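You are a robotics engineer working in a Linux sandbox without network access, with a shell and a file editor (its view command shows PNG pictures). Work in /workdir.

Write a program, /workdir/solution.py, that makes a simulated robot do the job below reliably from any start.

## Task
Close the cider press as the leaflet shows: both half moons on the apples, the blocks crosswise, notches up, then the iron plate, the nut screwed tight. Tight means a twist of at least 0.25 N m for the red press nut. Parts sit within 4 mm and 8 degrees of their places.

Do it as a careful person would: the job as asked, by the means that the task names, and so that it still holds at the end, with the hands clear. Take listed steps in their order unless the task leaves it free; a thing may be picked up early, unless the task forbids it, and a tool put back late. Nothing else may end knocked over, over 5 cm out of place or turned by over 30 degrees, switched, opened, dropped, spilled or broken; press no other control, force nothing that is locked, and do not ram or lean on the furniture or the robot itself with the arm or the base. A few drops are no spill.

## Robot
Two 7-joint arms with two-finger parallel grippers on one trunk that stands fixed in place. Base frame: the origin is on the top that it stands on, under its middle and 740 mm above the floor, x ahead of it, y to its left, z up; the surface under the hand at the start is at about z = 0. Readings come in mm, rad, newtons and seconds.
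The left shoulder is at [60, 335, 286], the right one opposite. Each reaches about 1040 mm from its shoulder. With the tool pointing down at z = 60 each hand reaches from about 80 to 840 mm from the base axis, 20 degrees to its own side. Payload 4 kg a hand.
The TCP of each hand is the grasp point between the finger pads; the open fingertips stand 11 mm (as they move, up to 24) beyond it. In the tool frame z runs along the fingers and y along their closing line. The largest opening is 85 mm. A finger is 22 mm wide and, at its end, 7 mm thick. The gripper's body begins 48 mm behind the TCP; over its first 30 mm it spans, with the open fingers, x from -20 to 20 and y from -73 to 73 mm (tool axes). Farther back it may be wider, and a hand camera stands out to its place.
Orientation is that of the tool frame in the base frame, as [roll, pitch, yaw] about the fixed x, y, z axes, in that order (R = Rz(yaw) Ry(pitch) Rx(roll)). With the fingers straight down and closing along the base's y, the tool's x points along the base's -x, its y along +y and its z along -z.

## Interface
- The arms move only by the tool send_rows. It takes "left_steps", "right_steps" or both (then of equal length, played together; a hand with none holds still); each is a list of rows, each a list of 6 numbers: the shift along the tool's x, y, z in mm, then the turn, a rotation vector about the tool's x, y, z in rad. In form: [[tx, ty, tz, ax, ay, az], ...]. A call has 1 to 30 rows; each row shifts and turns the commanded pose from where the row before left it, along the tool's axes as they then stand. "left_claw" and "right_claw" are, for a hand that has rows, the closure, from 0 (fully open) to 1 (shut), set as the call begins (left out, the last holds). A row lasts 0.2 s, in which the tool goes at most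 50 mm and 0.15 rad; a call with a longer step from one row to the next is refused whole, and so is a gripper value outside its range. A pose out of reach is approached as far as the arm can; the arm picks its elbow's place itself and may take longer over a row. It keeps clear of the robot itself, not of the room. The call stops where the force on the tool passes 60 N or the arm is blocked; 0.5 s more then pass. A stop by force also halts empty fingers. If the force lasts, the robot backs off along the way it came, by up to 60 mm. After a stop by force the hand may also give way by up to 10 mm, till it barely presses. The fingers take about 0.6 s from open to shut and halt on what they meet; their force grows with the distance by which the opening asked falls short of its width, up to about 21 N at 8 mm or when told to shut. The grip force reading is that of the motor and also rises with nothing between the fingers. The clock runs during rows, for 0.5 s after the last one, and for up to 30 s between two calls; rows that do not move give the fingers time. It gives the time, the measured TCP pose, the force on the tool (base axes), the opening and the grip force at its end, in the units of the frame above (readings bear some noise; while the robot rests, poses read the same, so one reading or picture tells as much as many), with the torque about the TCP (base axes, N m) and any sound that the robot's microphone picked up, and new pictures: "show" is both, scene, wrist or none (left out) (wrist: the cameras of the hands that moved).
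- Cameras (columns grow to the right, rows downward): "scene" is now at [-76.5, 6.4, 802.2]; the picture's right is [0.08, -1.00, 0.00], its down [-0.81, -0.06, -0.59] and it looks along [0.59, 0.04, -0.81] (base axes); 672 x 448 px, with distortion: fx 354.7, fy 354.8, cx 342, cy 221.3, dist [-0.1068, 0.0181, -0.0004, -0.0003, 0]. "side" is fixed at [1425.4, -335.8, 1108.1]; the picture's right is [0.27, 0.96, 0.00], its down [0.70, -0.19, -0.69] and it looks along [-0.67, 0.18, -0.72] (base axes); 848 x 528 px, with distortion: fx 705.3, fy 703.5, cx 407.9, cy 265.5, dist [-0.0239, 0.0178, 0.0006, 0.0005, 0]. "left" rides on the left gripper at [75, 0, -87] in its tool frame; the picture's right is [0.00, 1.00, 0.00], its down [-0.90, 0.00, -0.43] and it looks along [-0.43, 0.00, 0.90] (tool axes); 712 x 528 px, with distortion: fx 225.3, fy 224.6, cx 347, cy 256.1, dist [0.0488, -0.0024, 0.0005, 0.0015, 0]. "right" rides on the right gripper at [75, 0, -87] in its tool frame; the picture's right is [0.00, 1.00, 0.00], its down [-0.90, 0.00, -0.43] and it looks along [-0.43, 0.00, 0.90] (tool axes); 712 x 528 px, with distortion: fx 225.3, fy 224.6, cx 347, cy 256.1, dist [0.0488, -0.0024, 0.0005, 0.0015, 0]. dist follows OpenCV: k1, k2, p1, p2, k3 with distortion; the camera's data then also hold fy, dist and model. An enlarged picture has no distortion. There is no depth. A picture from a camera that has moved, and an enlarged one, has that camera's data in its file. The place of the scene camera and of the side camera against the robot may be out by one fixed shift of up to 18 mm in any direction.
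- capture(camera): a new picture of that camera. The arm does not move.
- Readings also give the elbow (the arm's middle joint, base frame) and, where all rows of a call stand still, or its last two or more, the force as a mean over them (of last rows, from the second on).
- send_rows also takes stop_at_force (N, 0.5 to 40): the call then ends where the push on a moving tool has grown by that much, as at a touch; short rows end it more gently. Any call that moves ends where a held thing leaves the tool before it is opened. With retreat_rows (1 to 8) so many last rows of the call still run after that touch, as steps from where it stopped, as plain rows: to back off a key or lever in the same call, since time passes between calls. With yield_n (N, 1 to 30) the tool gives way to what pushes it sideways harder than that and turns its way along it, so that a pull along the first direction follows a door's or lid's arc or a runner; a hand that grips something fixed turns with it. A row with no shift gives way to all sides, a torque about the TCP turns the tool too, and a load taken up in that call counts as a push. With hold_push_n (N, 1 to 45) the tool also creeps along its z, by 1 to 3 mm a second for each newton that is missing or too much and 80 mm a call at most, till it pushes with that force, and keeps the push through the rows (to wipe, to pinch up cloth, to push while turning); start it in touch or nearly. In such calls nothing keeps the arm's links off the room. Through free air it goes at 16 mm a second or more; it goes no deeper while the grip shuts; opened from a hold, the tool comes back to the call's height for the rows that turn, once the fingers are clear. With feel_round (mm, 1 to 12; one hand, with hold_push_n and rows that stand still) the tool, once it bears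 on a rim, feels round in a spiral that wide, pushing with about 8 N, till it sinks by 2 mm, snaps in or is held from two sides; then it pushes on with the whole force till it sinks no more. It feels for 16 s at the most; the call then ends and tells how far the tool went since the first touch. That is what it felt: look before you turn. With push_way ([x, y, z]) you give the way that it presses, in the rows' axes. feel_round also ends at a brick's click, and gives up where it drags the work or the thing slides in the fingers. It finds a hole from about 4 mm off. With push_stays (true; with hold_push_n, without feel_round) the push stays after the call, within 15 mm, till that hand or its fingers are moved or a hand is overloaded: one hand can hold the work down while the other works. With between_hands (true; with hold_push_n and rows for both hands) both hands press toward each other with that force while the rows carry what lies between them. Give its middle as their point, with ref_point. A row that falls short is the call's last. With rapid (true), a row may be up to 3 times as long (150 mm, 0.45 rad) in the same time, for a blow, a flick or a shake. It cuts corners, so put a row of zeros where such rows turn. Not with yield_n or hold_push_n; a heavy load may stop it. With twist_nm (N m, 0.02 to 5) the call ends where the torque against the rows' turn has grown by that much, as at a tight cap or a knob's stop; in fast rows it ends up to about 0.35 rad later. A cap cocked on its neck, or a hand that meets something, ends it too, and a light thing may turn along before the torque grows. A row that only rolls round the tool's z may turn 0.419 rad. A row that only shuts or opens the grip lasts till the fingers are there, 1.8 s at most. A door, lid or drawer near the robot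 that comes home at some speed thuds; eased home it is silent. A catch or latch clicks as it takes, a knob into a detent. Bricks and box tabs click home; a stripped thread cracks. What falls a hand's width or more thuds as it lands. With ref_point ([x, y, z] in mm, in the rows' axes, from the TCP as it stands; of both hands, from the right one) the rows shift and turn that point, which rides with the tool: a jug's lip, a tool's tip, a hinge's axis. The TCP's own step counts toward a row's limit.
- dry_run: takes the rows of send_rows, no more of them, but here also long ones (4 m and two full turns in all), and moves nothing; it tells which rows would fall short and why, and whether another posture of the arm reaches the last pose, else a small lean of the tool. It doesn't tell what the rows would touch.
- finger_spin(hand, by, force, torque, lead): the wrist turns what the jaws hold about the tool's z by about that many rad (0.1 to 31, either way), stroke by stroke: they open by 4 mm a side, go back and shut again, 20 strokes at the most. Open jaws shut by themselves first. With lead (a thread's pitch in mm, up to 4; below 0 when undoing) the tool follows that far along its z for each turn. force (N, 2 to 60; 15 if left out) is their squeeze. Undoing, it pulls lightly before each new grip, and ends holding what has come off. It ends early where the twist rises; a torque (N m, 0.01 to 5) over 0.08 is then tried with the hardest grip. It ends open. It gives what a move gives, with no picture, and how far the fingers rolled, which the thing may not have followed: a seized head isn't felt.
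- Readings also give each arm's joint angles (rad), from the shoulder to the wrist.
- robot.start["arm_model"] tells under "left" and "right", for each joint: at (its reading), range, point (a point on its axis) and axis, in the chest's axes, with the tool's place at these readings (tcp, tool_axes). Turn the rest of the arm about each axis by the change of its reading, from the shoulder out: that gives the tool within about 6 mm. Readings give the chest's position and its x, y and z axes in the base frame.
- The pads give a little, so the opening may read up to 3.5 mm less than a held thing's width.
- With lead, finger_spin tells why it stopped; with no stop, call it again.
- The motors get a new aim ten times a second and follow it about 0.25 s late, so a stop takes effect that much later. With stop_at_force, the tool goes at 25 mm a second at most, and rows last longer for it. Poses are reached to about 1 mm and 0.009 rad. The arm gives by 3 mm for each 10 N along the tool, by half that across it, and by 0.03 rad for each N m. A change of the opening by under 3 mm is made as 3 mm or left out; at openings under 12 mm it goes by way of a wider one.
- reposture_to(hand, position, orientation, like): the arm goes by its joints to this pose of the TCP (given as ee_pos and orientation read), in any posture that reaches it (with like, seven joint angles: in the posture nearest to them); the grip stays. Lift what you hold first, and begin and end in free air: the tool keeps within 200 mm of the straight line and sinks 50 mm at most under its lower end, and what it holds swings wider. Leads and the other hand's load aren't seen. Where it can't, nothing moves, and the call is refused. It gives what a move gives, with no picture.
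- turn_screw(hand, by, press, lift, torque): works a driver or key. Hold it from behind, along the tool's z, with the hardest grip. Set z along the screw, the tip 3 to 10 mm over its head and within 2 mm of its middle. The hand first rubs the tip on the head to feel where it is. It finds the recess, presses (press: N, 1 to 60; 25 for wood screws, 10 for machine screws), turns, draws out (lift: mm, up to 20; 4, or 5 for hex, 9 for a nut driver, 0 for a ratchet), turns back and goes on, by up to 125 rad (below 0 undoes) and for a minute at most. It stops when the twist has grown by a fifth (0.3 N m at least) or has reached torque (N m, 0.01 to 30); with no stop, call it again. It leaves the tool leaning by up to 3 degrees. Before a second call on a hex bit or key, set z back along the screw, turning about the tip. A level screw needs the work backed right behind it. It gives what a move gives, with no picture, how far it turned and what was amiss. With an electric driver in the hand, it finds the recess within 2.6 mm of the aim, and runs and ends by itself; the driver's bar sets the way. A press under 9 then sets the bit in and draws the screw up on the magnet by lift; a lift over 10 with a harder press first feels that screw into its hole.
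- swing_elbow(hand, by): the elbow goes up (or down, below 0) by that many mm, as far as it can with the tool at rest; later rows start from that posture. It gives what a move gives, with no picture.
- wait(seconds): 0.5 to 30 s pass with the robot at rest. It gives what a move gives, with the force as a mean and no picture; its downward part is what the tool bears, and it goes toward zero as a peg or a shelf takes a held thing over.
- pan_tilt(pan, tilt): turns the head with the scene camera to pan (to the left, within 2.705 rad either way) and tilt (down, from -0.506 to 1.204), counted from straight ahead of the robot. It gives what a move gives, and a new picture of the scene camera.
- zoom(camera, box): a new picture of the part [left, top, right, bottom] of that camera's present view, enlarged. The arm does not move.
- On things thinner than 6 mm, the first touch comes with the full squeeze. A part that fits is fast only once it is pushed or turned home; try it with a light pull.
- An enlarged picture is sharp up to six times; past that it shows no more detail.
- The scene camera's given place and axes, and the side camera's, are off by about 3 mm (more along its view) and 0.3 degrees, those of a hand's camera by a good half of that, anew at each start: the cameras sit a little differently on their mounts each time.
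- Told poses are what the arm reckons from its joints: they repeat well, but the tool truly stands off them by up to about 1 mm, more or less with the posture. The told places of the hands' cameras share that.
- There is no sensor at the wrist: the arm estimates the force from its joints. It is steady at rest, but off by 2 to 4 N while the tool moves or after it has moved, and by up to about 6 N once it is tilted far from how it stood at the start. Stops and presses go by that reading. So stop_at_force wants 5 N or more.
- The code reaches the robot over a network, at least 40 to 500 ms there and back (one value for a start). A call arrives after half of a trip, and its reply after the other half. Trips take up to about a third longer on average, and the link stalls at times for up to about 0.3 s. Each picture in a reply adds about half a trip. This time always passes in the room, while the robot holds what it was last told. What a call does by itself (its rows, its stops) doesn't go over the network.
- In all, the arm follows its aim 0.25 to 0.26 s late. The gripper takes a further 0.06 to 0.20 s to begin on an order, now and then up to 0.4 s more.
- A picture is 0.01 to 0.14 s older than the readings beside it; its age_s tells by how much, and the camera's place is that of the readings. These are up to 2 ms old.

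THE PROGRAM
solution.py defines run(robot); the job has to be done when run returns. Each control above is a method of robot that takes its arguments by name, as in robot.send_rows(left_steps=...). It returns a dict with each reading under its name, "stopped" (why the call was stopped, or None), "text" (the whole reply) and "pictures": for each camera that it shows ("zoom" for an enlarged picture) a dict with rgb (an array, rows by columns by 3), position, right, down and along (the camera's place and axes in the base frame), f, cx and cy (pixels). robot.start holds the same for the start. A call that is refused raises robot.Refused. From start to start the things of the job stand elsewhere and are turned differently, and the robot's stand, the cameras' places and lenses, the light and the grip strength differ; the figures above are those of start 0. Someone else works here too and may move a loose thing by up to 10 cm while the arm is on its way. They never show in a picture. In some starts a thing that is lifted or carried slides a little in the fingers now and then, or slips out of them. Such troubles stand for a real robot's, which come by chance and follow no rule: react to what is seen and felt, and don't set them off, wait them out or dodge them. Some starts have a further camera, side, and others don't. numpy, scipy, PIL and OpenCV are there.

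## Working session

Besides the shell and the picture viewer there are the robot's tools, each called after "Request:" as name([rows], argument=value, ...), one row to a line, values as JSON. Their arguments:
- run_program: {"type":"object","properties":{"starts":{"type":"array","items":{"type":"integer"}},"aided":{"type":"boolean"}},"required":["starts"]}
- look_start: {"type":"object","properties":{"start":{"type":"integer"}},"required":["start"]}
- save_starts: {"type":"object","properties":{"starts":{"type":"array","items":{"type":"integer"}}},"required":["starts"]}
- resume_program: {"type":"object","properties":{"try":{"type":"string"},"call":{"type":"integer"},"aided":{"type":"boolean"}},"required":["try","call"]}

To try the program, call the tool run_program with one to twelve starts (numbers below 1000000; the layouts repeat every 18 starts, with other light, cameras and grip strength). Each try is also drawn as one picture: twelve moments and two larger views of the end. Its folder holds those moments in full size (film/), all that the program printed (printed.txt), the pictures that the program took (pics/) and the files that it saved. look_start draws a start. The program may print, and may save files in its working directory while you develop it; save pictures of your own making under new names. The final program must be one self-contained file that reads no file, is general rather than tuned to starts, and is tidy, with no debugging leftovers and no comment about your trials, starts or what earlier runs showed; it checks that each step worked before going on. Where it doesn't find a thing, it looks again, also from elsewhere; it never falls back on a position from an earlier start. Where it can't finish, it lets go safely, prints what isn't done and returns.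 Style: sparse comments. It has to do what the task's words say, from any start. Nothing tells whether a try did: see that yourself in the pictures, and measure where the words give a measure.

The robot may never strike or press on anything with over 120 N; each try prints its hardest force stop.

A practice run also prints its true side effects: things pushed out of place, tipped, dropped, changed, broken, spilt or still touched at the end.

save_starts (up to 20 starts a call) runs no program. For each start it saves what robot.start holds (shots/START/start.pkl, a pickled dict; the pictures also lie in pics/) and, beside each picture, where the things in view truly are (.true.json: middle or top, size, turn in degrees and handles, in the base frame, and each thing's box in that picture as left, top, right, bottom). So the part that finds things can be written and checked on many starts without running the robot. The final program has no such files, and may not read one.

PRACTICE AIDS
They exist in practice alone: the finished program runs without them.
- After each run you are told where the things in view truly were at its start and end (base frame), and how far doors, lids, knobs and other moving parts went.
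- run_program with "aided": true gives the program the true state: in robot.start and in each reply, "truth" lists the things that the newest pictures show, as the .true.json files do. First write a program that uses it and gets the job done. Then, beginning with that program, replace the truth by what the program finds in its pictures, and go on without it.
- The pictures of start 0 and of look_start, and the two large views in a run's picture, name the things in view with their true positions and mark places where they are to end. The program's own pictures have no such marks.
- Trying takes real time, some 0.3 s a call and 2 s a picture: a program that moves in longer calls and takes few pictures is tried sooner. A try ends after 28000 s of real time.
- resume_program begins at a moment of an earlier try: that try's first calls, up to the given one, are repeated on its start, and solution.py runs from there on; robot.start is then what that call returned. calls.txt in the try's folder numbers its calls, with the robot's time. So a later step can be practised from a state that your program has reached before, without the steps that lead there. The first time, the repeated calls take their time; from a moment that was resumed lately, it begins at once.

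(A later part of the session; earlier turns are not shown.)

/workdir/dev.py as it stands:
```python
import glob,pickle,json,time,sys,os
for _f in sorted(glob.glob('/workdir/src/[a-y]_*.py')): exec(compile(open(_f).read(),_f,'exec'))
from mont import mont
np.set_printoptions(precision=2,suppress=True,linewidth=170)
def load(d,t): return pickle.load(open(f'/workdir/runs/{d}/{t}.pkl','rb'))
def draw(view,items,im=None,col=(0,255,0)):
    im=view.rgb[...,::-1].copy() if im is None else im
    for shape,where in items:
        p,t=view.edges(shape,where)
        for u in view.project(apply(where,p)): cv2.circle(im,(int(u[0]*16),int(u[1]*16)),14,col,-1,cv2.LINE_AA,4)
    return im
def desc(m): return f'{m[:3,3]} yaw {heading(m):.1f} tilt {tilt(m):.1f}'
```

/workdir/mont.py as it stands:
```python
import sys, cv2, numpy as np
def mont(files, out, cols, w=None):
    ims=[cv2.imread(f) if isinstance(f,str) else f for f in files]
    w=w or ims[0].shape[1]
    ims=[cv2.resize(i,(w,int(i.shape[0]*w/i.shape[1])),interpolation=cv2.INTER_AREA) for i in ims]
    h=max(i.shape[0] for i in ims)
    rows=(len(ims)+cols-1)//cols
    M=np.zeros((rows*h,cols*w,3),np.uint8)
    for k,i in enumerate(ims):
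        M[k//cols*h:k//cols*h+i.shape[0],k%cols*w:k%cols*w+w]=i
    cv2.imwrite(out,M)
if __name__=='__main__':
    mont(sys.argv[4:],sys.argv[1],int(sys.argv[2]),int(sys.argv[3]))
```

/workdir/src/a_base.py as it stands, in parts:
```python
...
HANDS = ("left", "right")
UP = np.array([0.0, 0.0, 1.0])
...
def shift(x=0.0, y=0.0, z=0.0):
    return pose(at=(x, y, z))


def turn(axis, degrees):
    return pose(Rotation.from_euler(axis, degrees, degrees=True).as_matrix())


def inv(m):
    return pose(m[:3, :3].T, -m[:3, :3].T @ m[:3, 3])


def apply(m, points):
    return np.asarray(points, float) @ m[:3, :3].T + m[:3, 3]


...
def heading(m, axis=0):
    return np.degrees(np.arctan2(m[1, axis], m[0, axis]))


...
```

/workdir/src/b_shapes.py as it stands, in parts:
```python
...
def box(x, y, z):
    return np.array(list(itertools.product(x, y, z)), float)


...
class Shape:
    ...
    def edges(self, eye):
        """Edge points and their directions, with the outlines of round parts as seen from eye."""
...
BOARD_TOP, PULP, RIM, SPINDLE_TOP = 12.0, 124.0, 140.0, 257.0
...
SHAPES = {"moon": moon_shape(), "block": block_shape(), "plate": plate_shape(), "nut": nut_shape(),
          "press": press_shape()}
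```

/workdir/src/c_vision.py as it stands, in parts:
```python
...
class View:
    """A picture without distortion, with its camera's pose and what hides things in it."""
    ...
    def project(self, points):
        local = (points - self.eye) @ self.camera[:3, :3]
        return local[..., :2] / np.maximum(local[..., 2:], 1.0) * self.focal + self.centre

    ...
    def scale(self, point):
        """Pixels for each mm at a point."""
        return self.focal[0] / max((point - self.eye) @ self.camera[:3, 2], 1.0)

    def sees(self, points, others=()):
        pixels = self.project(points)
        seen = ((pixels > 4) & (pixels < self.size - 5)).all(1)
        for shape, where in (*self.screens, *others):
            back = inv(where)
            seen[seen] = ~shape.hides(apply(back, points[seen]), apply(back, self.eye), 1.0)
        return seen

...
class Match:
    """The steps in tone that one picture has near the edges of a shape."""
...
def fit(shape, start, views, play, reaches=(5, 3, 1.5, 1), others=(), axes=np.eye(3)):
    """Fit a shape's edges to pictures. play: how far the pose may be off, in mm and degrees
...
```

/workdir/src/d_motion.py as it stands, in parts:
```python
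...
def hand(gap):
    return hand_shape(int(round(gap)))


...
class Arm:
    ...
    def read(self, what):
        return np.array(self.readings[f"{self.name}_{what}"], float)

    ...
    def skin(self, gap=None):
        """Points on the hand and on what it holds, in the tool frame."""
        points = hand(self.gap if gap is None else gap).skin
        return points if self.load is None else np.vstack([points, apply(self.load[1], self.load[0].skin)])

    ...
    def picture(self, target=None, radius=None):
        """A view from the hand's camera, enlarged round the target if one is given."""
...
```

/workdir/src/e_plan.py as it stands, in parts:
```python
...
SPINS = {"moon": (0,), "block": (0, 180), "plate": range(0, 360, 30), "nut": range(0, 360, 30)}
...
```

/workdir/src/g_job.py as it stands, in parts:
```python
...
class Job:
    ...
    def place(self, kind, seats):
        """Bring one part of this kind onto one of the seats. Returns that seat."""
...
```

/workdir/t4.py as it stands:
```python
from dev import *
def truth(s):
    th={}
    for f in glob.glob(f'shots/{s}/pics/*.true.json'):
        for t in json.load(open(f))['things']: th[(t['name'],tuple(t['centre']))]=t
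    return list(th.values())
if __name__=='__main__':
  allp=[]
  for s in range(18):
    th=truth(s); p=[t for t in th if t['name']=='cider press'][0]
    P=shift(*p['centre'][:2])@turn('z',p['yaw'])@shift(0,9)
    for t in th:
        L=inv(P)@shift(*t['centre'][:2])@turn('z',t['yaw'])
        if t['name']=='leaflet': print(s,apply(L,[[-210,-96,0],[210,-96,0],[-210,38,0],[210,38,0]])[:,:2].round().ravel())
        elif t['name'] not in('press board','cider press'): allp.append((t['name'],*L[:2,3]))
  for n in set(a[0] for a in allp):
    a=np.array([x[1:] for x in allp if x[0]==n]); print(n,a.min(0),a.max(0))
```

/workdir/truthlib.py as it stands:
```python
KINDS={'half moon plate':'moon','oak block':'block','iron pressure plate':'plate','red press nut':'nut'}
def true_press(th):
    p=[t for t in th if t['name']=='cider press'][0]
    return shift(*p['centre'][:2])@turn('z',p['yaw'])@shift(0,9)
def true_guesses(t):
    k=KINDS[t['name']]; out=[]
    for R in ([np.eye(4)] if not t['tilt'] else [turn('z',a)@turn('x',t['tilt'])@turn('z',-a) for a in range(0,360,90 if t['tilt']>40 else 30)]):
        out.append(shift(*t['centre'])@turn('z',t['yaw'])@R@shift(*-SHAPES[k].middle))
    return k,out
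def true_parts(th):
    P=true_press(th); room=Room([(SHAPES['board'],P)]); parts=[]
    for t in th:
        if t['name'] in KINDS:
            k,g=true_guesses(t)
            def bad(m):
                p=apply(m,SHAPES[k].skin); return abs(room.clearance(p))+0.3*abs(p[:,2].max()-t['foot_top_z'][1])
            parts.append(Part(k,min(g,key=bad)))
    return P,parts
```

```bash
cd /workdir && cat > src/f_find.py <<'E'
# ---------------------------------------------------------------- finding things

class Chart:
    """A level grid of places onto which pictures are laid."""

    def __init__(self, frame, x, y, pitch):
        self.frame, self.pitch = frame, pitch
        self.local = np.dstack(np.meshgrid(np.arange(*x, pitch), np.arange(*y, pitch), 0.0))

    def places(self, z):
        return apply(self.frame, self.local + z * UP)

    def tone(self, view, z):
        """The picture's tones at the height z, and where it has any."""
        places = self.places(z)
        pixels = view.project(places).astype(np.float32)
        blur = 0.4 * self.pitch * view.scale(places.mean((0, 1)))
        tone = cv2.GaussianBlur(view.tone, (0, 0), blur) if blur > 0.9 else view.tone
        inside = ((pixels > 2) & (pixels < view.size - 3)).all(2)
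        return cv2.remap(tone, pixels, None, cv2.INTER_LINEAR, borderMode=cv2.BORDER_REPLICATE), inside

    def edge_field(self, view, z):
        """Edges as vectors of twice their angle, so that both sides of a thing count alike."""
        tone, inside = self.tone(view, z)
        dx, dy = (cv2.Sobel(tone, -1, *order, scale=0.25) for order in ((1, 0), (0, 1)))
        power = (dx * dx + dy * dy).sum(2)
        field = np.dstack([(dx * dx - dy * dy).sum(2), 2 * (dx * dy).sum(2)])
        field *= (inside / (power + 0.07 ** 2 + 0.4 * cv2.GaussianBlur(power, (0, 0), 2)))[..., None]
        return cv2.GaussianBlur(field, (0, 0), 0.7)

    def edge_score(self, field, points, tangents):
        """How well these edges suit the field with their origin at each place."""
        cells = np.round(points[:, :2] / self.pitch).astype(int)
        half = np.abs(cells).max()
        angle = 2 * np.arctan2(tangents[:, 1], tangents[:, 0]) + np.pi
        stencil = np.zeros((2 * half + 1, 2 * half + 1, 2), np.float32)
        np.add.at(stencil, (cells[:, 1] + half, cells[:, 0] + half), np.c_[np.cos(angle), np.sin(angle)])
        return sum(cv2.filter2D(field[..., k], -1, stencil[..., k], borderType=cv2.BORDER_CONSTANT)
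                   for k in (0, 1)) / len(points)

    def ring_mean(self, values, inner, outer):
        half = int(outer / self.pitch)
        radius = np.hypot(*np.mgrid[-half:half + 1, -half:half + 1]) * self.pitch
        stencil = ((radius >= inner) & (radius <= outer)).astype(np.float32)
        return cv2.filter2D(values.astype(np.float32), -1, stencil / stencil.sum())

    def peaks(self, score, count, spacing):
        """Rows and columns of the highest peaks."""
        size = 2 * int(spacing / self.pitch) + 1
        rows, columns = np.nonzero(score >= cv2.dilate(score, np.ones((size, size), np.uint8)))
        return [(rows[k], columns[k]) for k in np.argsort(-score[rows, columns])[:count]]


def redness(tone):
    return np.clip((tone[..., 1] - 1.2 * tone[..., 2] - 0.5) / 0.6, 0, 1)


def press_guesses(view, around, span):
    """Places where a picture shows bright pulp in a darker basket on a red tray."""
    chart = Chart(shift(*around[:2]), (-span, span), (-span, span), 3.0)
    tone, inside = chart.tone(view, PULP + 8)
    contrast = chart.ring_mean(tone[..., 0], 0, 60) - chart.ring_mean(tone[..., 0], 70, 84)
    tray, shown = chart.tone(view, 48)
    red = np.minimum(chart.ring_mean(redness(tray) * shown, 88, 106), 0.2)
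    score = np.clip(contrast, 0, 1) * (0.02 + red) * inside
    return [(chart.places(0)[peak], score[peak]) for peak in chart.peaks(score, 3, 60)]


def press_from_above(view, guess):
    """The press's pose from a view into its basket, and the share of its edges that were found."""
    shape, best = SHAPES["press"], (None, 0.0)
    chart = Chart(shift(*guess[:2]), (-180, 180), (-180, 180), 1.5)
    field, top = chart.edge_field(view, RIM), np.abs(shape.points[:, 2] - RIM) < 1
    for yaw in range(0, 18, 3):
        score = chart.edge_score(field, *(apply(turn("z", yaw), v[top]) for v in (shape.points, shape.tangents)))
        start = shift(*chart.places(0)[chart.peaks(score, 1, 20)[0]]) @ turn("z", yaw)
        best = max(best, fit(shape, start, [view], (3, 3, 2, 0.1, 0.1, 2)), key=lambda found: found[1])
    return best


def press_heading(views, press):
    """The press turned by whole staves so that its ribs and its spout lie as the pictures show."""
    def sample(points, measure):
        values = [measure(cv2.remap(v.tone, v.project(points)[None].astype(np.float32), None, cv2.INTER_LINEAR)[0][seen])
                  for v in views for seen in [v.sees(points, [(SHAPES["press"], press)])] if seen.any()]
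        return np.concatenate(values).mean() if values else None

    scores = []
    for k in range(20):
        where = press @ turn("z", 18 * k)
        ribs = sample(apply(where, box((-66, -64, 64, 66), (-1, 1), (RIM - 2,))), lambda tone: tone[:, 0])
        spout = sample(apply(where, box((-3, 3), (-127, -122, -117), (46,))), redness)
        scores.append((ribs, spout))
    return scores


E
cat > tmp/f1.py <<'E'
from dev import *
from t4 import truth
exec(open('truthlib.py').read())
for s in range(18):
    st=pickle.load(open(f'shots/{s}/start.pkl','rb')); P=true_press(truth(s))
    g=press_guesses(View(st['pictures']['scene']),(500,0),600)
    print(s,[(round(np.linalg.norm(p-P[:3,3])),round(float(v),3)) for p,v in g])
for r in sorted(glob.glob('runs/00[56]_*')):
    r=r[5:]; P=true_press(load(r,'truth'))
    for h in HANDS:
        vs=[]
        for k in range(3):
            try: p=load(r,f'{h}_press{k}')
            except: continue
            vs.append(View(p,screens=[(hand(p['gap']),p['tool'])]))
        t=time.time(); W,sh=press_from_above(vs[0],P[:3,3]+(20,-15,0))
        d=inv(P)@W; W=W@turn('z',-18*round(heading(d)/18))
        sc=press_heading(vs,W)
        print(r,h,'%.2f'%sh,desc(inv(P)@W),'%.1fs'%(time.time()-t))
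        print('   ',np.array([np.nan if a is None else a for a,b in sc[:10]]),np.array([np.nan if b is None else b for a,b in sc]).round(1))
E
./py tmp/f1.py
```

```text
0 [(11, 0.22), (8, 0.22), (14, 0.22)]
1 [(24, 0.22), (15, 0.22), (17, 0.22)]
2 [(10, 0.19), (169, 0.066), (178, 0.045)]
3 [(13, 0.22), (11, 0.22), (9, 0.22)]
4 [(11, 0.22), (8, 0.22), (14, 0.22)]
5 [(31, 0.207), (191, 0.046), (178, 0.043)]
6 [(18, 0.22), (21, 0.22), (18, 0.22)]
7 [(11, 0.22), (10, 0.22), (14, 0.22)]
8 [(18, 0.205), (178, 0.086), (182, 0.043)]
9 [(5, 0.215), (164, 0.068), (195, 0.057)]
10 [(16, 0.204), (180, 0.051), (178, 0.049)]
11 [(32, 0.22), (22, 0.22), (25, 0.22)]
12 [(3, 0.22), (8, 0.22), (5, 0.22)]
13 [(10, 0.156), (172, 0.074), (196, 0.043)]
14 [(20, 0.22), (17, 0.22), (21, 0.22)]
15 [(28, 0.22), (22, 0.22), (24, 0.22)]
16 [(14, 0.22), (12, 0.22), (14, 0.22)]
17 [(10, 0.22), (8, 0.22), (5, 0.22)]
005_start4 left 0.75 [ 2.42 -0.02 -1.3 ] yaw -0.1 tilt 0.0 0.3s
    [ nan 4.17 4.25 4.56 4.63 4.8  4.86 4.72 4.43 4.22] [nan 0.  0.  0.  0.  0.  0.  0.  0.  0.  0.  0.  0.  0.  0.  0.  0.  0.1 0.  0. ]
005_start4 right 0.43 [-0.68  2.09 -1.28] yaw 0.0 tilt 0.0 0.3s
    [ nan 4.18 4.15 4.5  4.5  4.68 4.73 4.67 4.43 4.34] [nan 0.  0.  0.  0.  0.  0.  0.  0.  0.  0.  0.  0.  0.  0.  0.  0.  0.2 0.  0. ]
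005_start8 left 0.68 [ 1.25  0.63 -1.41] yaw 0.1 tilt 0.0 0.3s
    [ nan 4.41 4.31 4.53 4.66 4.68 4.87 4.94 4.79 4.68] [nan 0.  0.  0.  0.  0.  0.  0.  0.  0.  0.  0.  0.  0.  0.  0.1 0.  0.2 0.  0. ]
005_start8 right 0.71 [1.53 0.07 1.04] yaw 0.1 tilt 0.0 0.3s
    [ nan 4.73 4.45 4.35 4.29 4.62 4.9  5.01 5.04 4.86] [nan 0.  0.  0.  0.  0.  0.  0.  0.  0.  0.  0.  0.  0.  0.  0.  0.  0.1 0.  0. ]
006_start0 left 0.76 [-1.79  1.14  0.19] yaw -0.2 tilt 0.0 0.3s
    [ nan 4.16 4.34 4.53 4.53 4.53 4.68 4.68 4.46 4.45] [nan  0.  0.  0.  0.  0.  0.  0.  0.  0.  0.  0.  0.  0.  0.  0.  0.  0.  0.  0.]
006_start0 right 0.73 [ 0.43  1.42 -1.34] yaw -0.1 tilt 0.0 0.3s
    [ nan 4.11 4.02 4.38 4.33 4.61 4.66 4.7  4.56 4.45] [nan 0.  0.  0.  0.  0.  0.  0.  0.  0.  0.  0.  0.  0.  0.  0.1 0.  0.  0.  0. ]
006_start1 left 0.74 [0.04 1.63 0.22] yaw -0.1 tilt 0.0 0.3s
    [ nan 4.02 4.14 4.42 4.38 4.61 4.75 4.6  4.34 4.12] [nan  0.  0.  0.  0.  0.  0.  0.  0.  0.  0.  0.  0.  0.  0.  0.  0.  0.  0.  0.]
006_start1 right 0.73 [-0.62  0.17 -0.53] yaw 0.1 tilt 0.0 0.3s
    [ nan 4.3  4.07 4.5  4.59 4.61 4.72 4.73 4.33 4.32] [nan  0.  0.  0.  0.  0.  0.  0.  0.  0.  0.  0.  0.  0.  0.  0.  0.  0.  0.  0.]
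006_start10 left 0.71 [0.76 3.78 0.7 ] yaw -0.1 tilt 0.0 0.3s
    [ nan 4.31 4.22 4.45 4.65 4.67 4.82 4.87 4.66 4.55] [nan  0.  0.  0.  0.  0.  0.  0.  0.  0.  0.  0.  0.  0.  0.  0.  0.  0.  0.  0.]
006_start10 right 0.72 [-3.99  2.54 -2.1 ] yaw 0.1 tilt 0.0 0.3s
    [ nan 4.21 4.   4.23 4.18 4.33 4.57 4.69 4.74 4.57] [nan  0.  0.  0.  0.  0.  0.  0.  0.  0.  0.  0.  0.  0.  0.  0.  0.  0.  0.  0.]
006_start12 left 0.70 [ 0.71  0.87 -1.8 ] yaw -0.2 tilt 0.0 0.3s
    [ nan 4.25 4.32 4.48 4.49 4.75 4.89 4.68 4.46 4.3 ] [nan  0.  0.  0.  0.  0.  0.  0.  0.  0.  0.  0.  0.  0.  0.  0.  0.  0.  0.  0.]
006_start12 right 0.74 [-2.85  0.45  0.33] yaw 0.0 tilt 0.0 0.3s
    [ nan 4.13 3.94 4.32 4.36 4.6  4.58 4.61 4.36 4.24] [nan  0.  0.  0.  0.  0.  0.  0.  0.  0.  0.  0.  0.  0.  0.  0.  0.  0.  0.  0.]
006_start13 left 0.69 [-1.15  0.34  1.55] yaw 0.3 tilt 0.0 0.3s
    [ nan 4.12 4.15 4.58 4.48 4.76 4.53 4.78 4.67 4.55] [nan  0.  0.  0.  0.  0.  0.  0.  0.  0.  0.  0.  0.  0.  0.  0.  0.  0.  0.  0.]
006_start13 right 0.69 [ 0.59 -1.28 -1.68] yaw 0.3 tilt 0.0 0.3s
    [ nan 4.03 4.21 4.54 4.52 4.48 4.16 4.9  4.98 4.86] [nan  0.  0. nan  0.  0.  0.  0.  0.  0.  0.  0.  0.  0.  0.  0.  0.  0.  0.  0.]
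006_start2 left 0.74 [0.27 1.35 0.9 ] yaw 0.4 tilt 0.0 0.3s
    [ nan 4.15 3.98 4.38 4.37 4.55 4.66 4.69 4.59 4.37] [nan  0.  0.  0.  0.  0.  0.  0.  0.  0.  0.  0.  0.  0.  0.  0.  0.  0.  0.  0.]
006_start2 right 0.71 [ 0.19 -0.05 -1.24] yaw 0.4 tilt 0.0 0.3s
    [ nan 4.32 4.06 4.07 4.03 4.21 4.46 4.64 4.68 4.51] [nan  0.  0.  0.  0.  0.  0.  0.  0.  0.  0.  0.  0.  0.  0.  0.  0.  0.  0.  0.]
006_start5 left 0.73 [ 0.72 -0.54  1.77] yaw 0.1 tilt 0.0 0.3s
    [ nan 4.02 3.9  4.24 4.14 4.54 4.48 4.5  4.35 4.28] [nan  0.  0.  0.  0.  0.  0.  0.  0.  0.  0.  0.  0.  0.  0.  0.  0.  0.  0.  0.]
006_start5 right 0.69 [ 1.94  2.25 -0.58] yaw -0.1 tilt 0.0 0.3s
    [ nan 4.02 3.73 3.93 3.91 3.94 4.04 4.38 4.66 4.47] [nan  0.  0. nan nan  0.  0.  0.  0.  0.  0.  0.  0.  0.  0.  0.  0.  0.  0.  0.]
006_start6 left 0.74 [0.59 0.18 0.79] yaw -0.4 tilt 0.0 0.3s
    [ nan 4.45 4.48 4.61 4.63 4.89 5.03 4.86 4.68 4.47] [nan 0.  0.  0.  0.  0.  0.  0.  0.  0.  0.  0.  0.  0.  0.  0.  0.  0.2 0.  0. ]
006_start6 right 0.44 [-0.22  1.99 -0.81] yaw -0.0 tilt 0.0 0.3s
    [ nan 4.53 4.35 4.57 4.74 4.68 4.77 4.81 4.62 4.59] [nan 0.  0.  0.  0.  0.  0.  0.  0.  0.  0.  0.  0.  0.  0.  0.1 0.  0.2 0.  0. ]
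```

```bash
cd /workdir && sed -i 's/(-1, 1), (RIM - 2,))), lambda/(-1, 1), (RIM + 1.1,))), lambda/; s/(-127, -122, -117), (46,))), redness/(-127, -122, -117), (49.5,))), redness/; s/score = np.clip(contrast, 0, 1) \* (0.02 + red) \* inside/score = np.tanh(contrast) * (0.02 + red) * inside/' src/f_find.py && ./py tmp/f1.py | cut -c1-170 | sed -n '1,4p;19,60p'; cat > tmp/m3.py <<'E'
from dev import *
mont([load(r,t)['rgb'][...,::-1].copy() for r,t in (('005_start4','right_press0'),('006_start6','right_press0'),('006_start13','right_press0'))],'tmp/a.png',3,600)
E
./py tmp/m3.py
```

```text
0 [(11, 0.174), (174, 0.035), (186, 0.029)]
1 [(18, 0.182), (199, 0.042), (200, 0.032)]
2 [(10, 0.154), (169, 0.063), (178, 0.044)]
3 [(9, 0.179), (294, 0.04), (158, 0.039)]
005_start4 left 0.75 [ 2.42 -0.02 -1.3 ] yaw -0.1 tilt 0.0 0.3s
    [4.08 4.23 4.34 4.62 4.64 4.73 4.74 4.56 4.39 4.25] [1.  0.  0.  0.  0.  0.  0.  0.  0.  0.  0.  0.  0.  0.  0.  0.  0.  0.1 0.  0. ]
005_start4 right 0.43 [-0.68  2.09 -1.28] yaw 0.0 tilt 0.0 0.3s
    [3.83 4.23 4.2  4.57 4.53 4.71 4.73 4.65 4.37 4.27] [1.  0.  0.  0.  0.  0.  0.  0.  0.  0.  0.  0.  0.  0.  0.  0.  0.  0.2 0.  0. ]
005_start8 left 0.68 [ 1.25  0.63 -1.41] yaw 0.1 tilt 0.0 0.3s
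    [4.02 4.47 4.35 4.58 4.67 4.67 4.83 4.88 4.67 4.63] [1.  0.  0.  0.  0.  0.  0.  0.  0.  0.  0.  0.  0.  0.  0.  0.1 0.  0.2 0.  0. ]
005_start8 right 0.71 [1.53 0.07 1.04] yaw 0.1 tilt 0.0 0.3s
    [4.52 4.76 4.48 4.39 4.31 4.63 4.9  4.97 4.96 4.86] [1.  0.  0.  0.  0.  0.  0.  0.  0.  0.  0.  0.  0.  0.  0.  0.  0.  0.1 0.  0. ]
006_start0 left 0.76 [-1.79  1.14  0.19] yaw -0.2 tilt 0.0 0.3s
    [4.29 4.2  4.4  4.52 4.43 4.32 4.53 4.64 4.45 4.47] [1. 0. 0. 0. 0. 0. 0. 0. 0. 0. 0. 0. 0. 0. 0. 0. 0. 0. 0. 0.]
006_start0 right 0.73 [ 0.43  1.42 -1.34] yaw -0.1 tilt 0.0 0.3s
    [3.96 4.14 4.06 4.41 4.35 4.58 4.62 4.63 4.51 4.35] [1.  0.  0.  0.  0.  0.  0.  0.  0.  0.  0.  0.  0.  0.  0.  0.1 0.  0.  0.  0. ]
006_start1 left 0.74 [0.04 1.63 0.22] yaw -0.1 tilt 0.0 0.3s
    [4.02 4.06 4.23 4.44 4.34 4.43 4.65 4.48 4.33 4.16] [1. 0. 0. 0. 0. 0. 0. 0. 0. 0. 0. 0. 0. 0. 0. 0. 0. 0. 0. 0.]
006_start1 right 0.73 [-0.62  0.17 -0.53] yaw 0.1 tilt 0.0 0.3s
    [4.13 4.31 4.11 4.58 4.59 4.62 4.67 4.68 4.08 4.19] [1. 0. 0. 0. 0. 0. 0. 0. 0. 0. 0. 0. 0. 0. 0. 0. 0. 0. 0. 0.]
006_start10 left 0.71 [0.76 3.78 0.7 ] yaw -0.1 tilt 0.0 0.3s
    [3.96 4.35 4.24 4.51 4.64 4.66 4.77 4.78 4.6  4.53] [1. 0. 0. 0. 0. 0. 0. 0. 0. 0. 0. 0. 0. 0. 0. 0. 0. 0. 0. 0.]
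006_start10 right 0.72 [-3.99  2.54 -2.1 ] yaw 0.1 tilt 0.0 0.3s
    [3.89 4.2  3.97 4.25 4.19 4.3  4.44 4.65 4.7  4.6 ] [1. 0. 0. 0. 0. 0. 0. 0. 0. 0. 0. 0. 0. 0. 0. 0. 0. 0. 0. 0.]
006_start12 left 0.70 [ 0.71  0.87 -1.8 ] yaw -0.2 tilt 0.0 0.3s
    [3.96 4.27 4.38 4.51 4.48 4.57 4.72 4.58 4.46 4.31] [1. 0. 0. 0. 0. 0. 0. 0. 0. 0. 0. 0. 0. 0. 0. 0. 0. 0. 0. 0.]
006_start12 right 0.74 [-2.85  0.45  0.33] yaw 0.0 tilt 0.0 0.3s
    [3.87 4.13 3.95 4.36 4.38 4.57 4.55 4.56 4.23 4.03] [1. 0. 0. 0. 0. 0. 0. 0. 0. 0. 0. 0. 0. 0. 0. 0. 0. 0. 0. 0.]
006_start13 left 0.69 [-1.15  0.34  1.55] yaw 0.3 tilt 0.0 0.3s
    [4.07 4.12 4.16 4.58 4.5  4.72 4.52 4.75 4.64 4.34] [1. 0. 0. 0. 0. 0. 0. 0. 0. 0. 0. 0. 0. 0. 0. 0. 0. 0. 0. 0.]
006_start13 right 0.69 [ 0.59 -1.28 -1.68] yaw 0.3 tilt 0.0 0.3s
    [4.07 4.15 4.27 4.48 4.5  4.47 4.15 4.91 5.01 4.88] [1. 0. 0. 0. 0. 0. 0. 0. 0. 0. 0. 0. 0. 0. 0. 0. 0. 0. 0. 0.]
006_start2 left 0.74 [0.27 1.35 0.9 ] yaw 0.4 tilt 0.0 0.3s
    [3.92 4.18 4.02 4.4  4.38 4.58 4.68 4.66 4.54 4.16] [1. 0. 0. 0. 0. 0. 0. 0. 0. 0. 0. 0. 0. 0. 0. 0. 0. 0. 0. 0.]
006_start2 right 0.71 [ 0.19 -0.05 -1.24] yaw 0.4 tilt 0.0 0.3s
    [4.   4.36 4.12 4.04 3.98 4.25 4.4  4.58 4.64 4.53] [0.9 0.  0.  0.  0.  0.  0.  0.  0.  0.  0.  0.  0.  0.  0.  0.  0.  0.  0.  0. ]
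006_start5 left 0.73 [ 0.72 -0.54  1.77] yaw 0.1 tilt 0.0 0.3s
    [3.8  4.01 3.92 4.24 4.16 4.48 4.44 4.45 4.29 4.05] [1. 0. 0. 0. 0. 0. 0. 0. 0. 0. 0. 0. 0. 0. 0. 0. 0. 0. 0. 0.]
006_start5 right 0.69 [ 1.94  2.25 -0.58] yaw -0.1 tilt 0.0 0.3s
    [3.7  4.08 3.81 3.84 3.91 3.97 4.06 4.39 4.68 4.51] [1. 0. 0. 0. 0. 0. 0. 0. 0. 0. 0. 0. 0. 0. 0. 0. 0. 0. 0. 0.]
006_start6 left 0.74 [0.59 0.18 0.79] yaw -0.4 tilt 0.0 0.3s
    [4.18 4.48 4.52 4.63 4.62 4.69 4.83 4.82 4.69 4.49] [1.  0.  0.  0.  0.  0.  0.  0.  0.  0.  0.  0.  0.  0.  0.  0.1 0.  0.2 0.  0. ]
006_start6 right 0.44 [-0.22  1.99 -0.81] yaw -0.0 tilt 0.0 0.3s
    [4.03 4.58 4.38 4.61 4.75 4.67 4.74 4.76 4.51 4.52] [1.  0.  0.  0.  0.  0.  0.  0.  0.  0.  0.  0.  0.  0.  0.  0.1 0.  0.1 0.  0. ]
```

View /workdir/tmp/a.png

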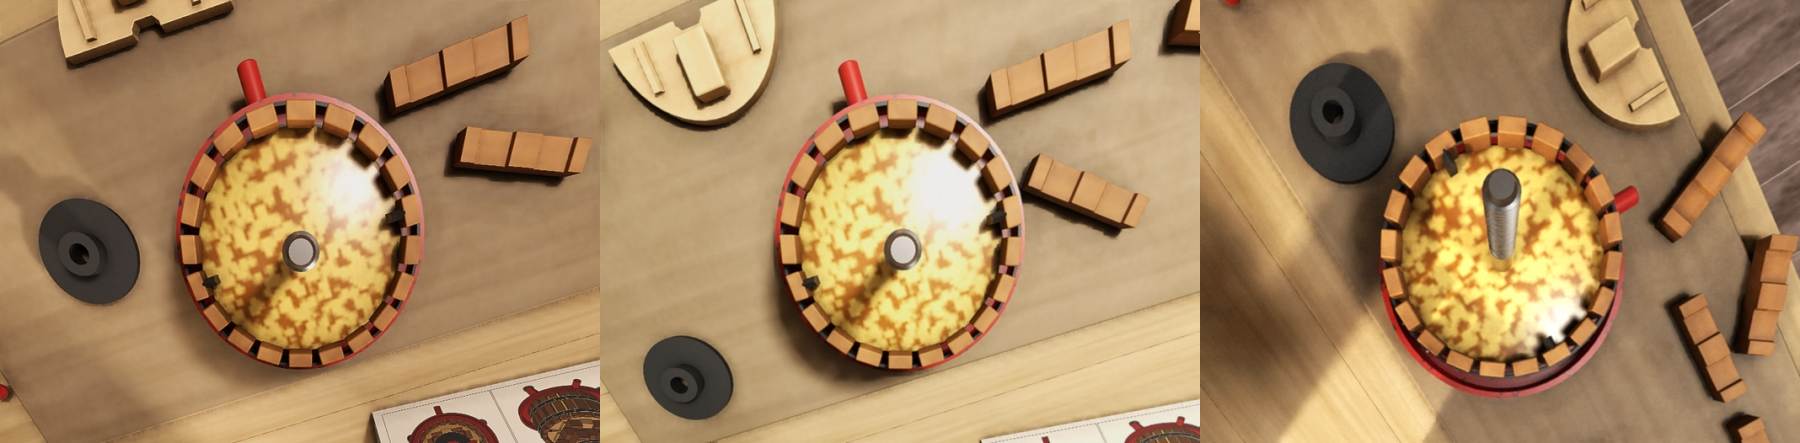

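```bash
cd /workdir && python3 - <<'E'
s=open('src/f_find.py').read()
a=s.index("def press_heading")
s=s[:a]+'''def press_heading(views, press):
    """The press turned by whole staves so that its spout lies as the pictures show; None if they don't."""
    def red(where):
        spout = apply(where, box((-3, 3), (-127, -122, -117), (49.5,)))
        pixels = [(v, v.project(spout[v.sees(spout, [(SHAPES["press"], where)])]).astype(int)) for v in views]
        return np.concatenate([[0], *(redness(v.tone[p[:, 1], p[:, 0]]) for v, p in pixels)]).mean()

    best = max((press @ turn("z", 18 * k) for k in range(20)), key=red)
    return best if red(best) > 0.55 else None


def outline_of(kind):
    """Edges of a part that lie in one level, their directions, and that level's height above its foot."""
    shape = SHAPES[kind]
    points, tangents = shape.edges(np.array([0, 0, 1e4]))
    low, high, height = {"block": (7, 13, 23), "moon": (11.95, 18, 12), "plate": (7, 9, 8), "nut": (14, 25, 19)}[kind]
    keep = (points[:, 2] > low) & (points[:, 2] < high) & (np.abs(tangents[:, 2]) < 0.3)
    return points[keep], tangents[keep], height


def part_guesses(view, kind, chart, floors, count):
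    """Poses at which a part, resting on one of these floors, would suit the picture."""
    points, tangents, height = outline_of(kind)
    yaws = {"block": np.arange(0, 180, 6), "moon": np.arange(0, 360, 6), "plate": [0], "nut": np.arange(0, 180, 9)}[kind]
    guesses = []
    for floor in floors:
        field = chart.edge_field(view, floor + height)
        scores = np.array([chart.edge_score(field, *(apply(turn("z", yaw), v) for v in (points, tangents)))
                           for yaw in yaws])
        best = scores.max(0)
        if kind == "nut":
            best *= chart.ring_mean(redness(chart.tone(view, floor + height)[0]), 9, 17)
        for peak in chart.peaks(best, count, 12):
            at = chart.local[peak] + (floor - SHAPES[kind].skin[:, 2].min()) * UP
            guesses.append((best[peak], chart.frame @ shift(*at) @ turn("z", yaws[scores[(slice(None), *peak)].argmax()])))
    return guesses


'''
open('src/f_find.py','w').write(s)
E
cat > tmp/f2.py <<'E'
from dev import *
exec(open('truthlib.py').read())
r='005_start4'; P=true_press(load(r,'truth')); p=load(r,'right_press0'); v=View(p,screens=[(hand(p['gap']),p['tool'])])
W,sh=press_from_above(v,P[:3,3]); print(sh,desc(inv(P)@W),fit(SHAPES['press'],W,[v],(3,3,2,.1,.1,2))[1],len(v.edges(SHAPES['press'],W)[0]),apply(inv(W),v.eye))
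m=Match(v,SHAPES['press'],W,1); print(m.scale,m.count)
for r in sorted(glob.glob('runs/00[56]_*')):
    r=r[5:]; P,parts=true_parts(load(r,'truth'))
    vs=[View(p,screens=[(hand(p['gap']),p['tool'])]) for p in (load(r,h+'_survey') for h in HANDS)]
    chart=Chart(P,(-480,480),(-290,200),2.0)
    for kind in SPINS:
        t=time.time(); g=[]
        for v in vs: g+=part_guesses(v,kind,chart,(10,),12)
        g.sort(key=lambda x:-x[0]); ps=[p for p in parts if p.kind==kind]
        out=[]
        for sc,w in g[:14 if kind=='block' else 5]:
            d=[np.linalg.norm((apply(w,SHAPES[kind].middle)-p.middle)[:2]) for p in ps]; k=np.argmin(d)
            out.append(f'{sc:.2f}:'+(f'#{k}({d[k]:.0f})' if d[k]<15 else '--'))
        print(r[4:],kind,'%.1fs'%(time.time()-t),' '.join(out))
E
./py tmp/f2.py
```

```text
0.3914448489459585 [-0.82  1.57  0.18] yaw -126.0 tilt 0.0 0.38901911591898214 251 [  0.65   0.08 438.12]
1.8328025718923187 251
start4 moon 1.0s 0.53:#0(1) 0.42:#1(5) 0.31:-- 0.28:-- 0.27:--
start4 block 0.5s 0.48:#2(3) 0.42:#1(2) 0.39:#5(2) 0.36:#4(3) 0.36:#0(3) 0.31:-- 0.30:-- 0.28:-- 0.28:-- 0.27:-- 0.26:-- 0.25:-- 0.25:-- 0.25:--
start4 plate 0.0s 0.60:#0(0) 0.24:-- 0.22:-- 0.20:-- 0.19:--
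start4 nut 0.4s 0.42:#0(1) 0.14:-- 0.12:-- 0.12:-- 0.12:--
start8 moon 0.9s 0.58:#0(1) 0.49:#1(4) 0.31:-- 0.28:-- 0.28:--
start8 block 0.5s 0.44:#2(4) 0.43:#5(4) 0.43:#4(4) 0.42:#1(4) 0.41:#0(4) 0.34:#3(4) 0.29:-- 0.29:-- 0.29:-- 0.29:-- 0.28:-- 0.27:-- 0.25:-- 0.23:--
start8 plate 0.0s 0.57:#0(1) 0.26:-- 0.25:-- 0.22:-- 0.21:--
start8 nut 0.4s 0.44:#0(2) 0.14:-- 0.13:-- 0.12:-- 0.12:--
start0 moon 0.9s 0.56:#1(3) 0.45:#0(4) 0.31:-- 0.28:-- 0.28:--
start0 block 0.5s 0.50:#1(1) 0.50:#2(2) 0.47:#0(2) 0.43:#3(2) 0.41:#4(3) 0.37:#5(1) 0.34:-- 0.32:-- 0.32:-- 0.31:-- 0.31:-- 0.29:-- 0.26:-- 0.25:--
start0 plate 0.0s 0.58:#0(2) 0.21:-- 0.21:-- 0.20:-- 0.20:--
start0 nut 0.4s 0.42:#0(1) 0.13:-- 0.12:-- 0.11:-- 0.11:--
start1 moon 0.9s 0.58:#1(3) 0.58:#0(5) 0.31:-- 0.29:-- 0.28:--
start1 block 0.5s 0.47:#1(2) 0.44:#0(1) 0.44:#2(3) 0.41:#5(2) 0.37:#4(6) 0.37:#3(2) 0.31:-- 0.30:-- 0.29:-- 0.28:-- 0.28:-- 0.28:-- 0.25:-- 0.25:--
start1 plate 0.0s 0.55:#0(4) 0.27:-- 0.27:-- 0.22:-- 0.22:--
start1 nut 0.4s 0.48:#0(3) 0.14:-- 0.11:-- 0.11:-- 0.11:--
start10 moon 0.9s 0.61:#0(3) 0.55:#1(2) 0.29:-- 0.28:-- 0.28:--
start10 block 0.5s 0.48:#4(5) 0.45:#2(6) 0.42:#5(5) 0.41:#1(4) 0.32:-- 0.32:-- 0.31:-- 0.30:-- 0.29:-- 0.29:-- 0.27:-- 0.26:-- 0.25:-- 0.24:--
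start10 plate 0.0s 0.54:#0(4) 0.27:-- 0.24:-- 0.24:-- 0.22:--
start10 nut 0.4s 0.45:#0(3) 0.13:-- 0.13:-- 0.12:-- 0.12:--
start12 moon 0.9s 0.58:#1(1) 0.57:#0(2) 0.30:-- 0.30:-- 0.29:--
start12 block 0.5s 0.48:#5(3) 0.44:#4(2) 0.43:#3(2) 0.41:#2(4) 0.40:#1(2) 0.34:-- 0.31:-- 0.29:-- 0.28:-- 0.28:-- 0.28:-- 0.28:-- 0.25:-- 0.25:--
start12 plate 0.0s 0.59:#0(3) 0.26:-- 0.25:-- 0.21:-- 0.21:--
start12 nut 0.4s 0.43:#0(2) 0.15:-- 0.13:-- 0.12:-- 0.11:--
start13 moon 0.9s 0.60:#0(3) 0.57:#1(1) 0.33:-- 0.31:-- 0.31:--
start13 block 0.5s 0.46:#4(4) 0.46:#5(4) 0.46:#3(4) 0.42:#1(3) 0.37:#0(4) 0.36:#2(2) 0.33:#2(5) 0.31:-- 0.31:-- 0.30:-- 0.30:-- 0.30:-- 0.29:-- 0.29:--
start13 plate 0.0s 0.60:#0(1) 0.28:-- 0.26:-- 0.26:-- 0.23:--
start13 nut 0.4s 0.50:#0(1) 0.15:-- 0.13:-- 0.13:-- 0.12:--
start2 moon 0.9s 0.59:#0(4) 0.56:#1(5) 0.31:-- 0.30:-- 0.28:--
start2 block 0.5s 0.48:#1(0) 0.43:#3(1) 0.42:#4(1) 0.41:#0(2) 0.31:-- 0.31:-- 0.29:-- 0.29:-- 0.28:-- 0.28:-- 0.28:-- 0.27:#5(2) 0.22:-- 0.22:--
start2 plate 0.0s 0.58:#0(4) 0.27:-- 0.25:-- 0.23:-- 0.23:--
start2 nut 0.4s 0.31:#0(3) 0.13:-- 0.12:-- 0.12:-- 0.11:--
start5 moon 0.9s 0.60:#1(1) 0.57:#0(3) 0.38:#0(2) 0.31:-- 0.29:--
start5 block 0.5s 0.46:#2(2) 0.46:#1(1) 0.41:#0(3) 0.40:#4(3) 0.40:#5(2) 0.37:#3(4) 0.30:-- 0.30:-- 0.29:-- 0.27:-- 0.26:-- 0.26:-- 0.23:-- 0.23:--
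start5 plate 0.0s 0.60:#0(3) 0.29:-- 0.27:-- 0.26:-- 0.24:--
start5 nut 0.4s 0.44:#0(1) 0.14:-- 0.13:-- 0.13:-- 0.12:--
start6 moon 0.9s 0.57:#0(1) 0.55:#1(2) 0.30:-- 0.29:-- 0.27:--
start6 block 0.5s 0.45:#2(2) 0.45:#5(1) 0.43:#0(4) 0.40:#4(3) 0.38:#1(2) 0.30:-- 0.29:-- 0.29:-- 0.29:-- 0.29:-- 0.28:-- 0.28:-- 0.28:-- 0.27:--
start6 plate 0.0s 0.59:#0(4) 0.26:-- 0.26:-- 0.22:-- 0.22:--
start6 nut 0.4s 0.38:#0(2) 0.15:-- 0.14:-- 0.13:-- 0.12:--
```

```bash
cd /workdir && cat > tmp/f3.py <<'E'
from dev import *
exec(open('truthlib.py').read())
r='005_start4'; P=true_press(load(r,'truth')); p=load(r,'right_press0'); v=View(p,screens=[(hand(p['gap']),p['tool'])])
W,sh=press_from_above(v,P[:3,3]); print(v.focal,v.centre,v.size)
W2,s2=fit(SHAPES['press'],P,[v],(3,3,2,.1,.1,2)); W3,s3=fit(SHAPES['press'],P,[v],(3,3,6,1,1,2)); print(s2,s3,desc(inv(P)@W3))
cv2.imwrite('tmp/a.png',cv2.resize(draw(v,[(SHAPES['press'],W)])[80:470,180:540],None,fx=2.2,fy=2.2))
E
./py tmp/f3.py
```

```text
[485.5 485.5] [357.5 526. ] [712 526]
0.39649430847901107 0.750480437392721 [-0.63  0.73 -5.  ] yaw -0.0 tilt 0.3
```

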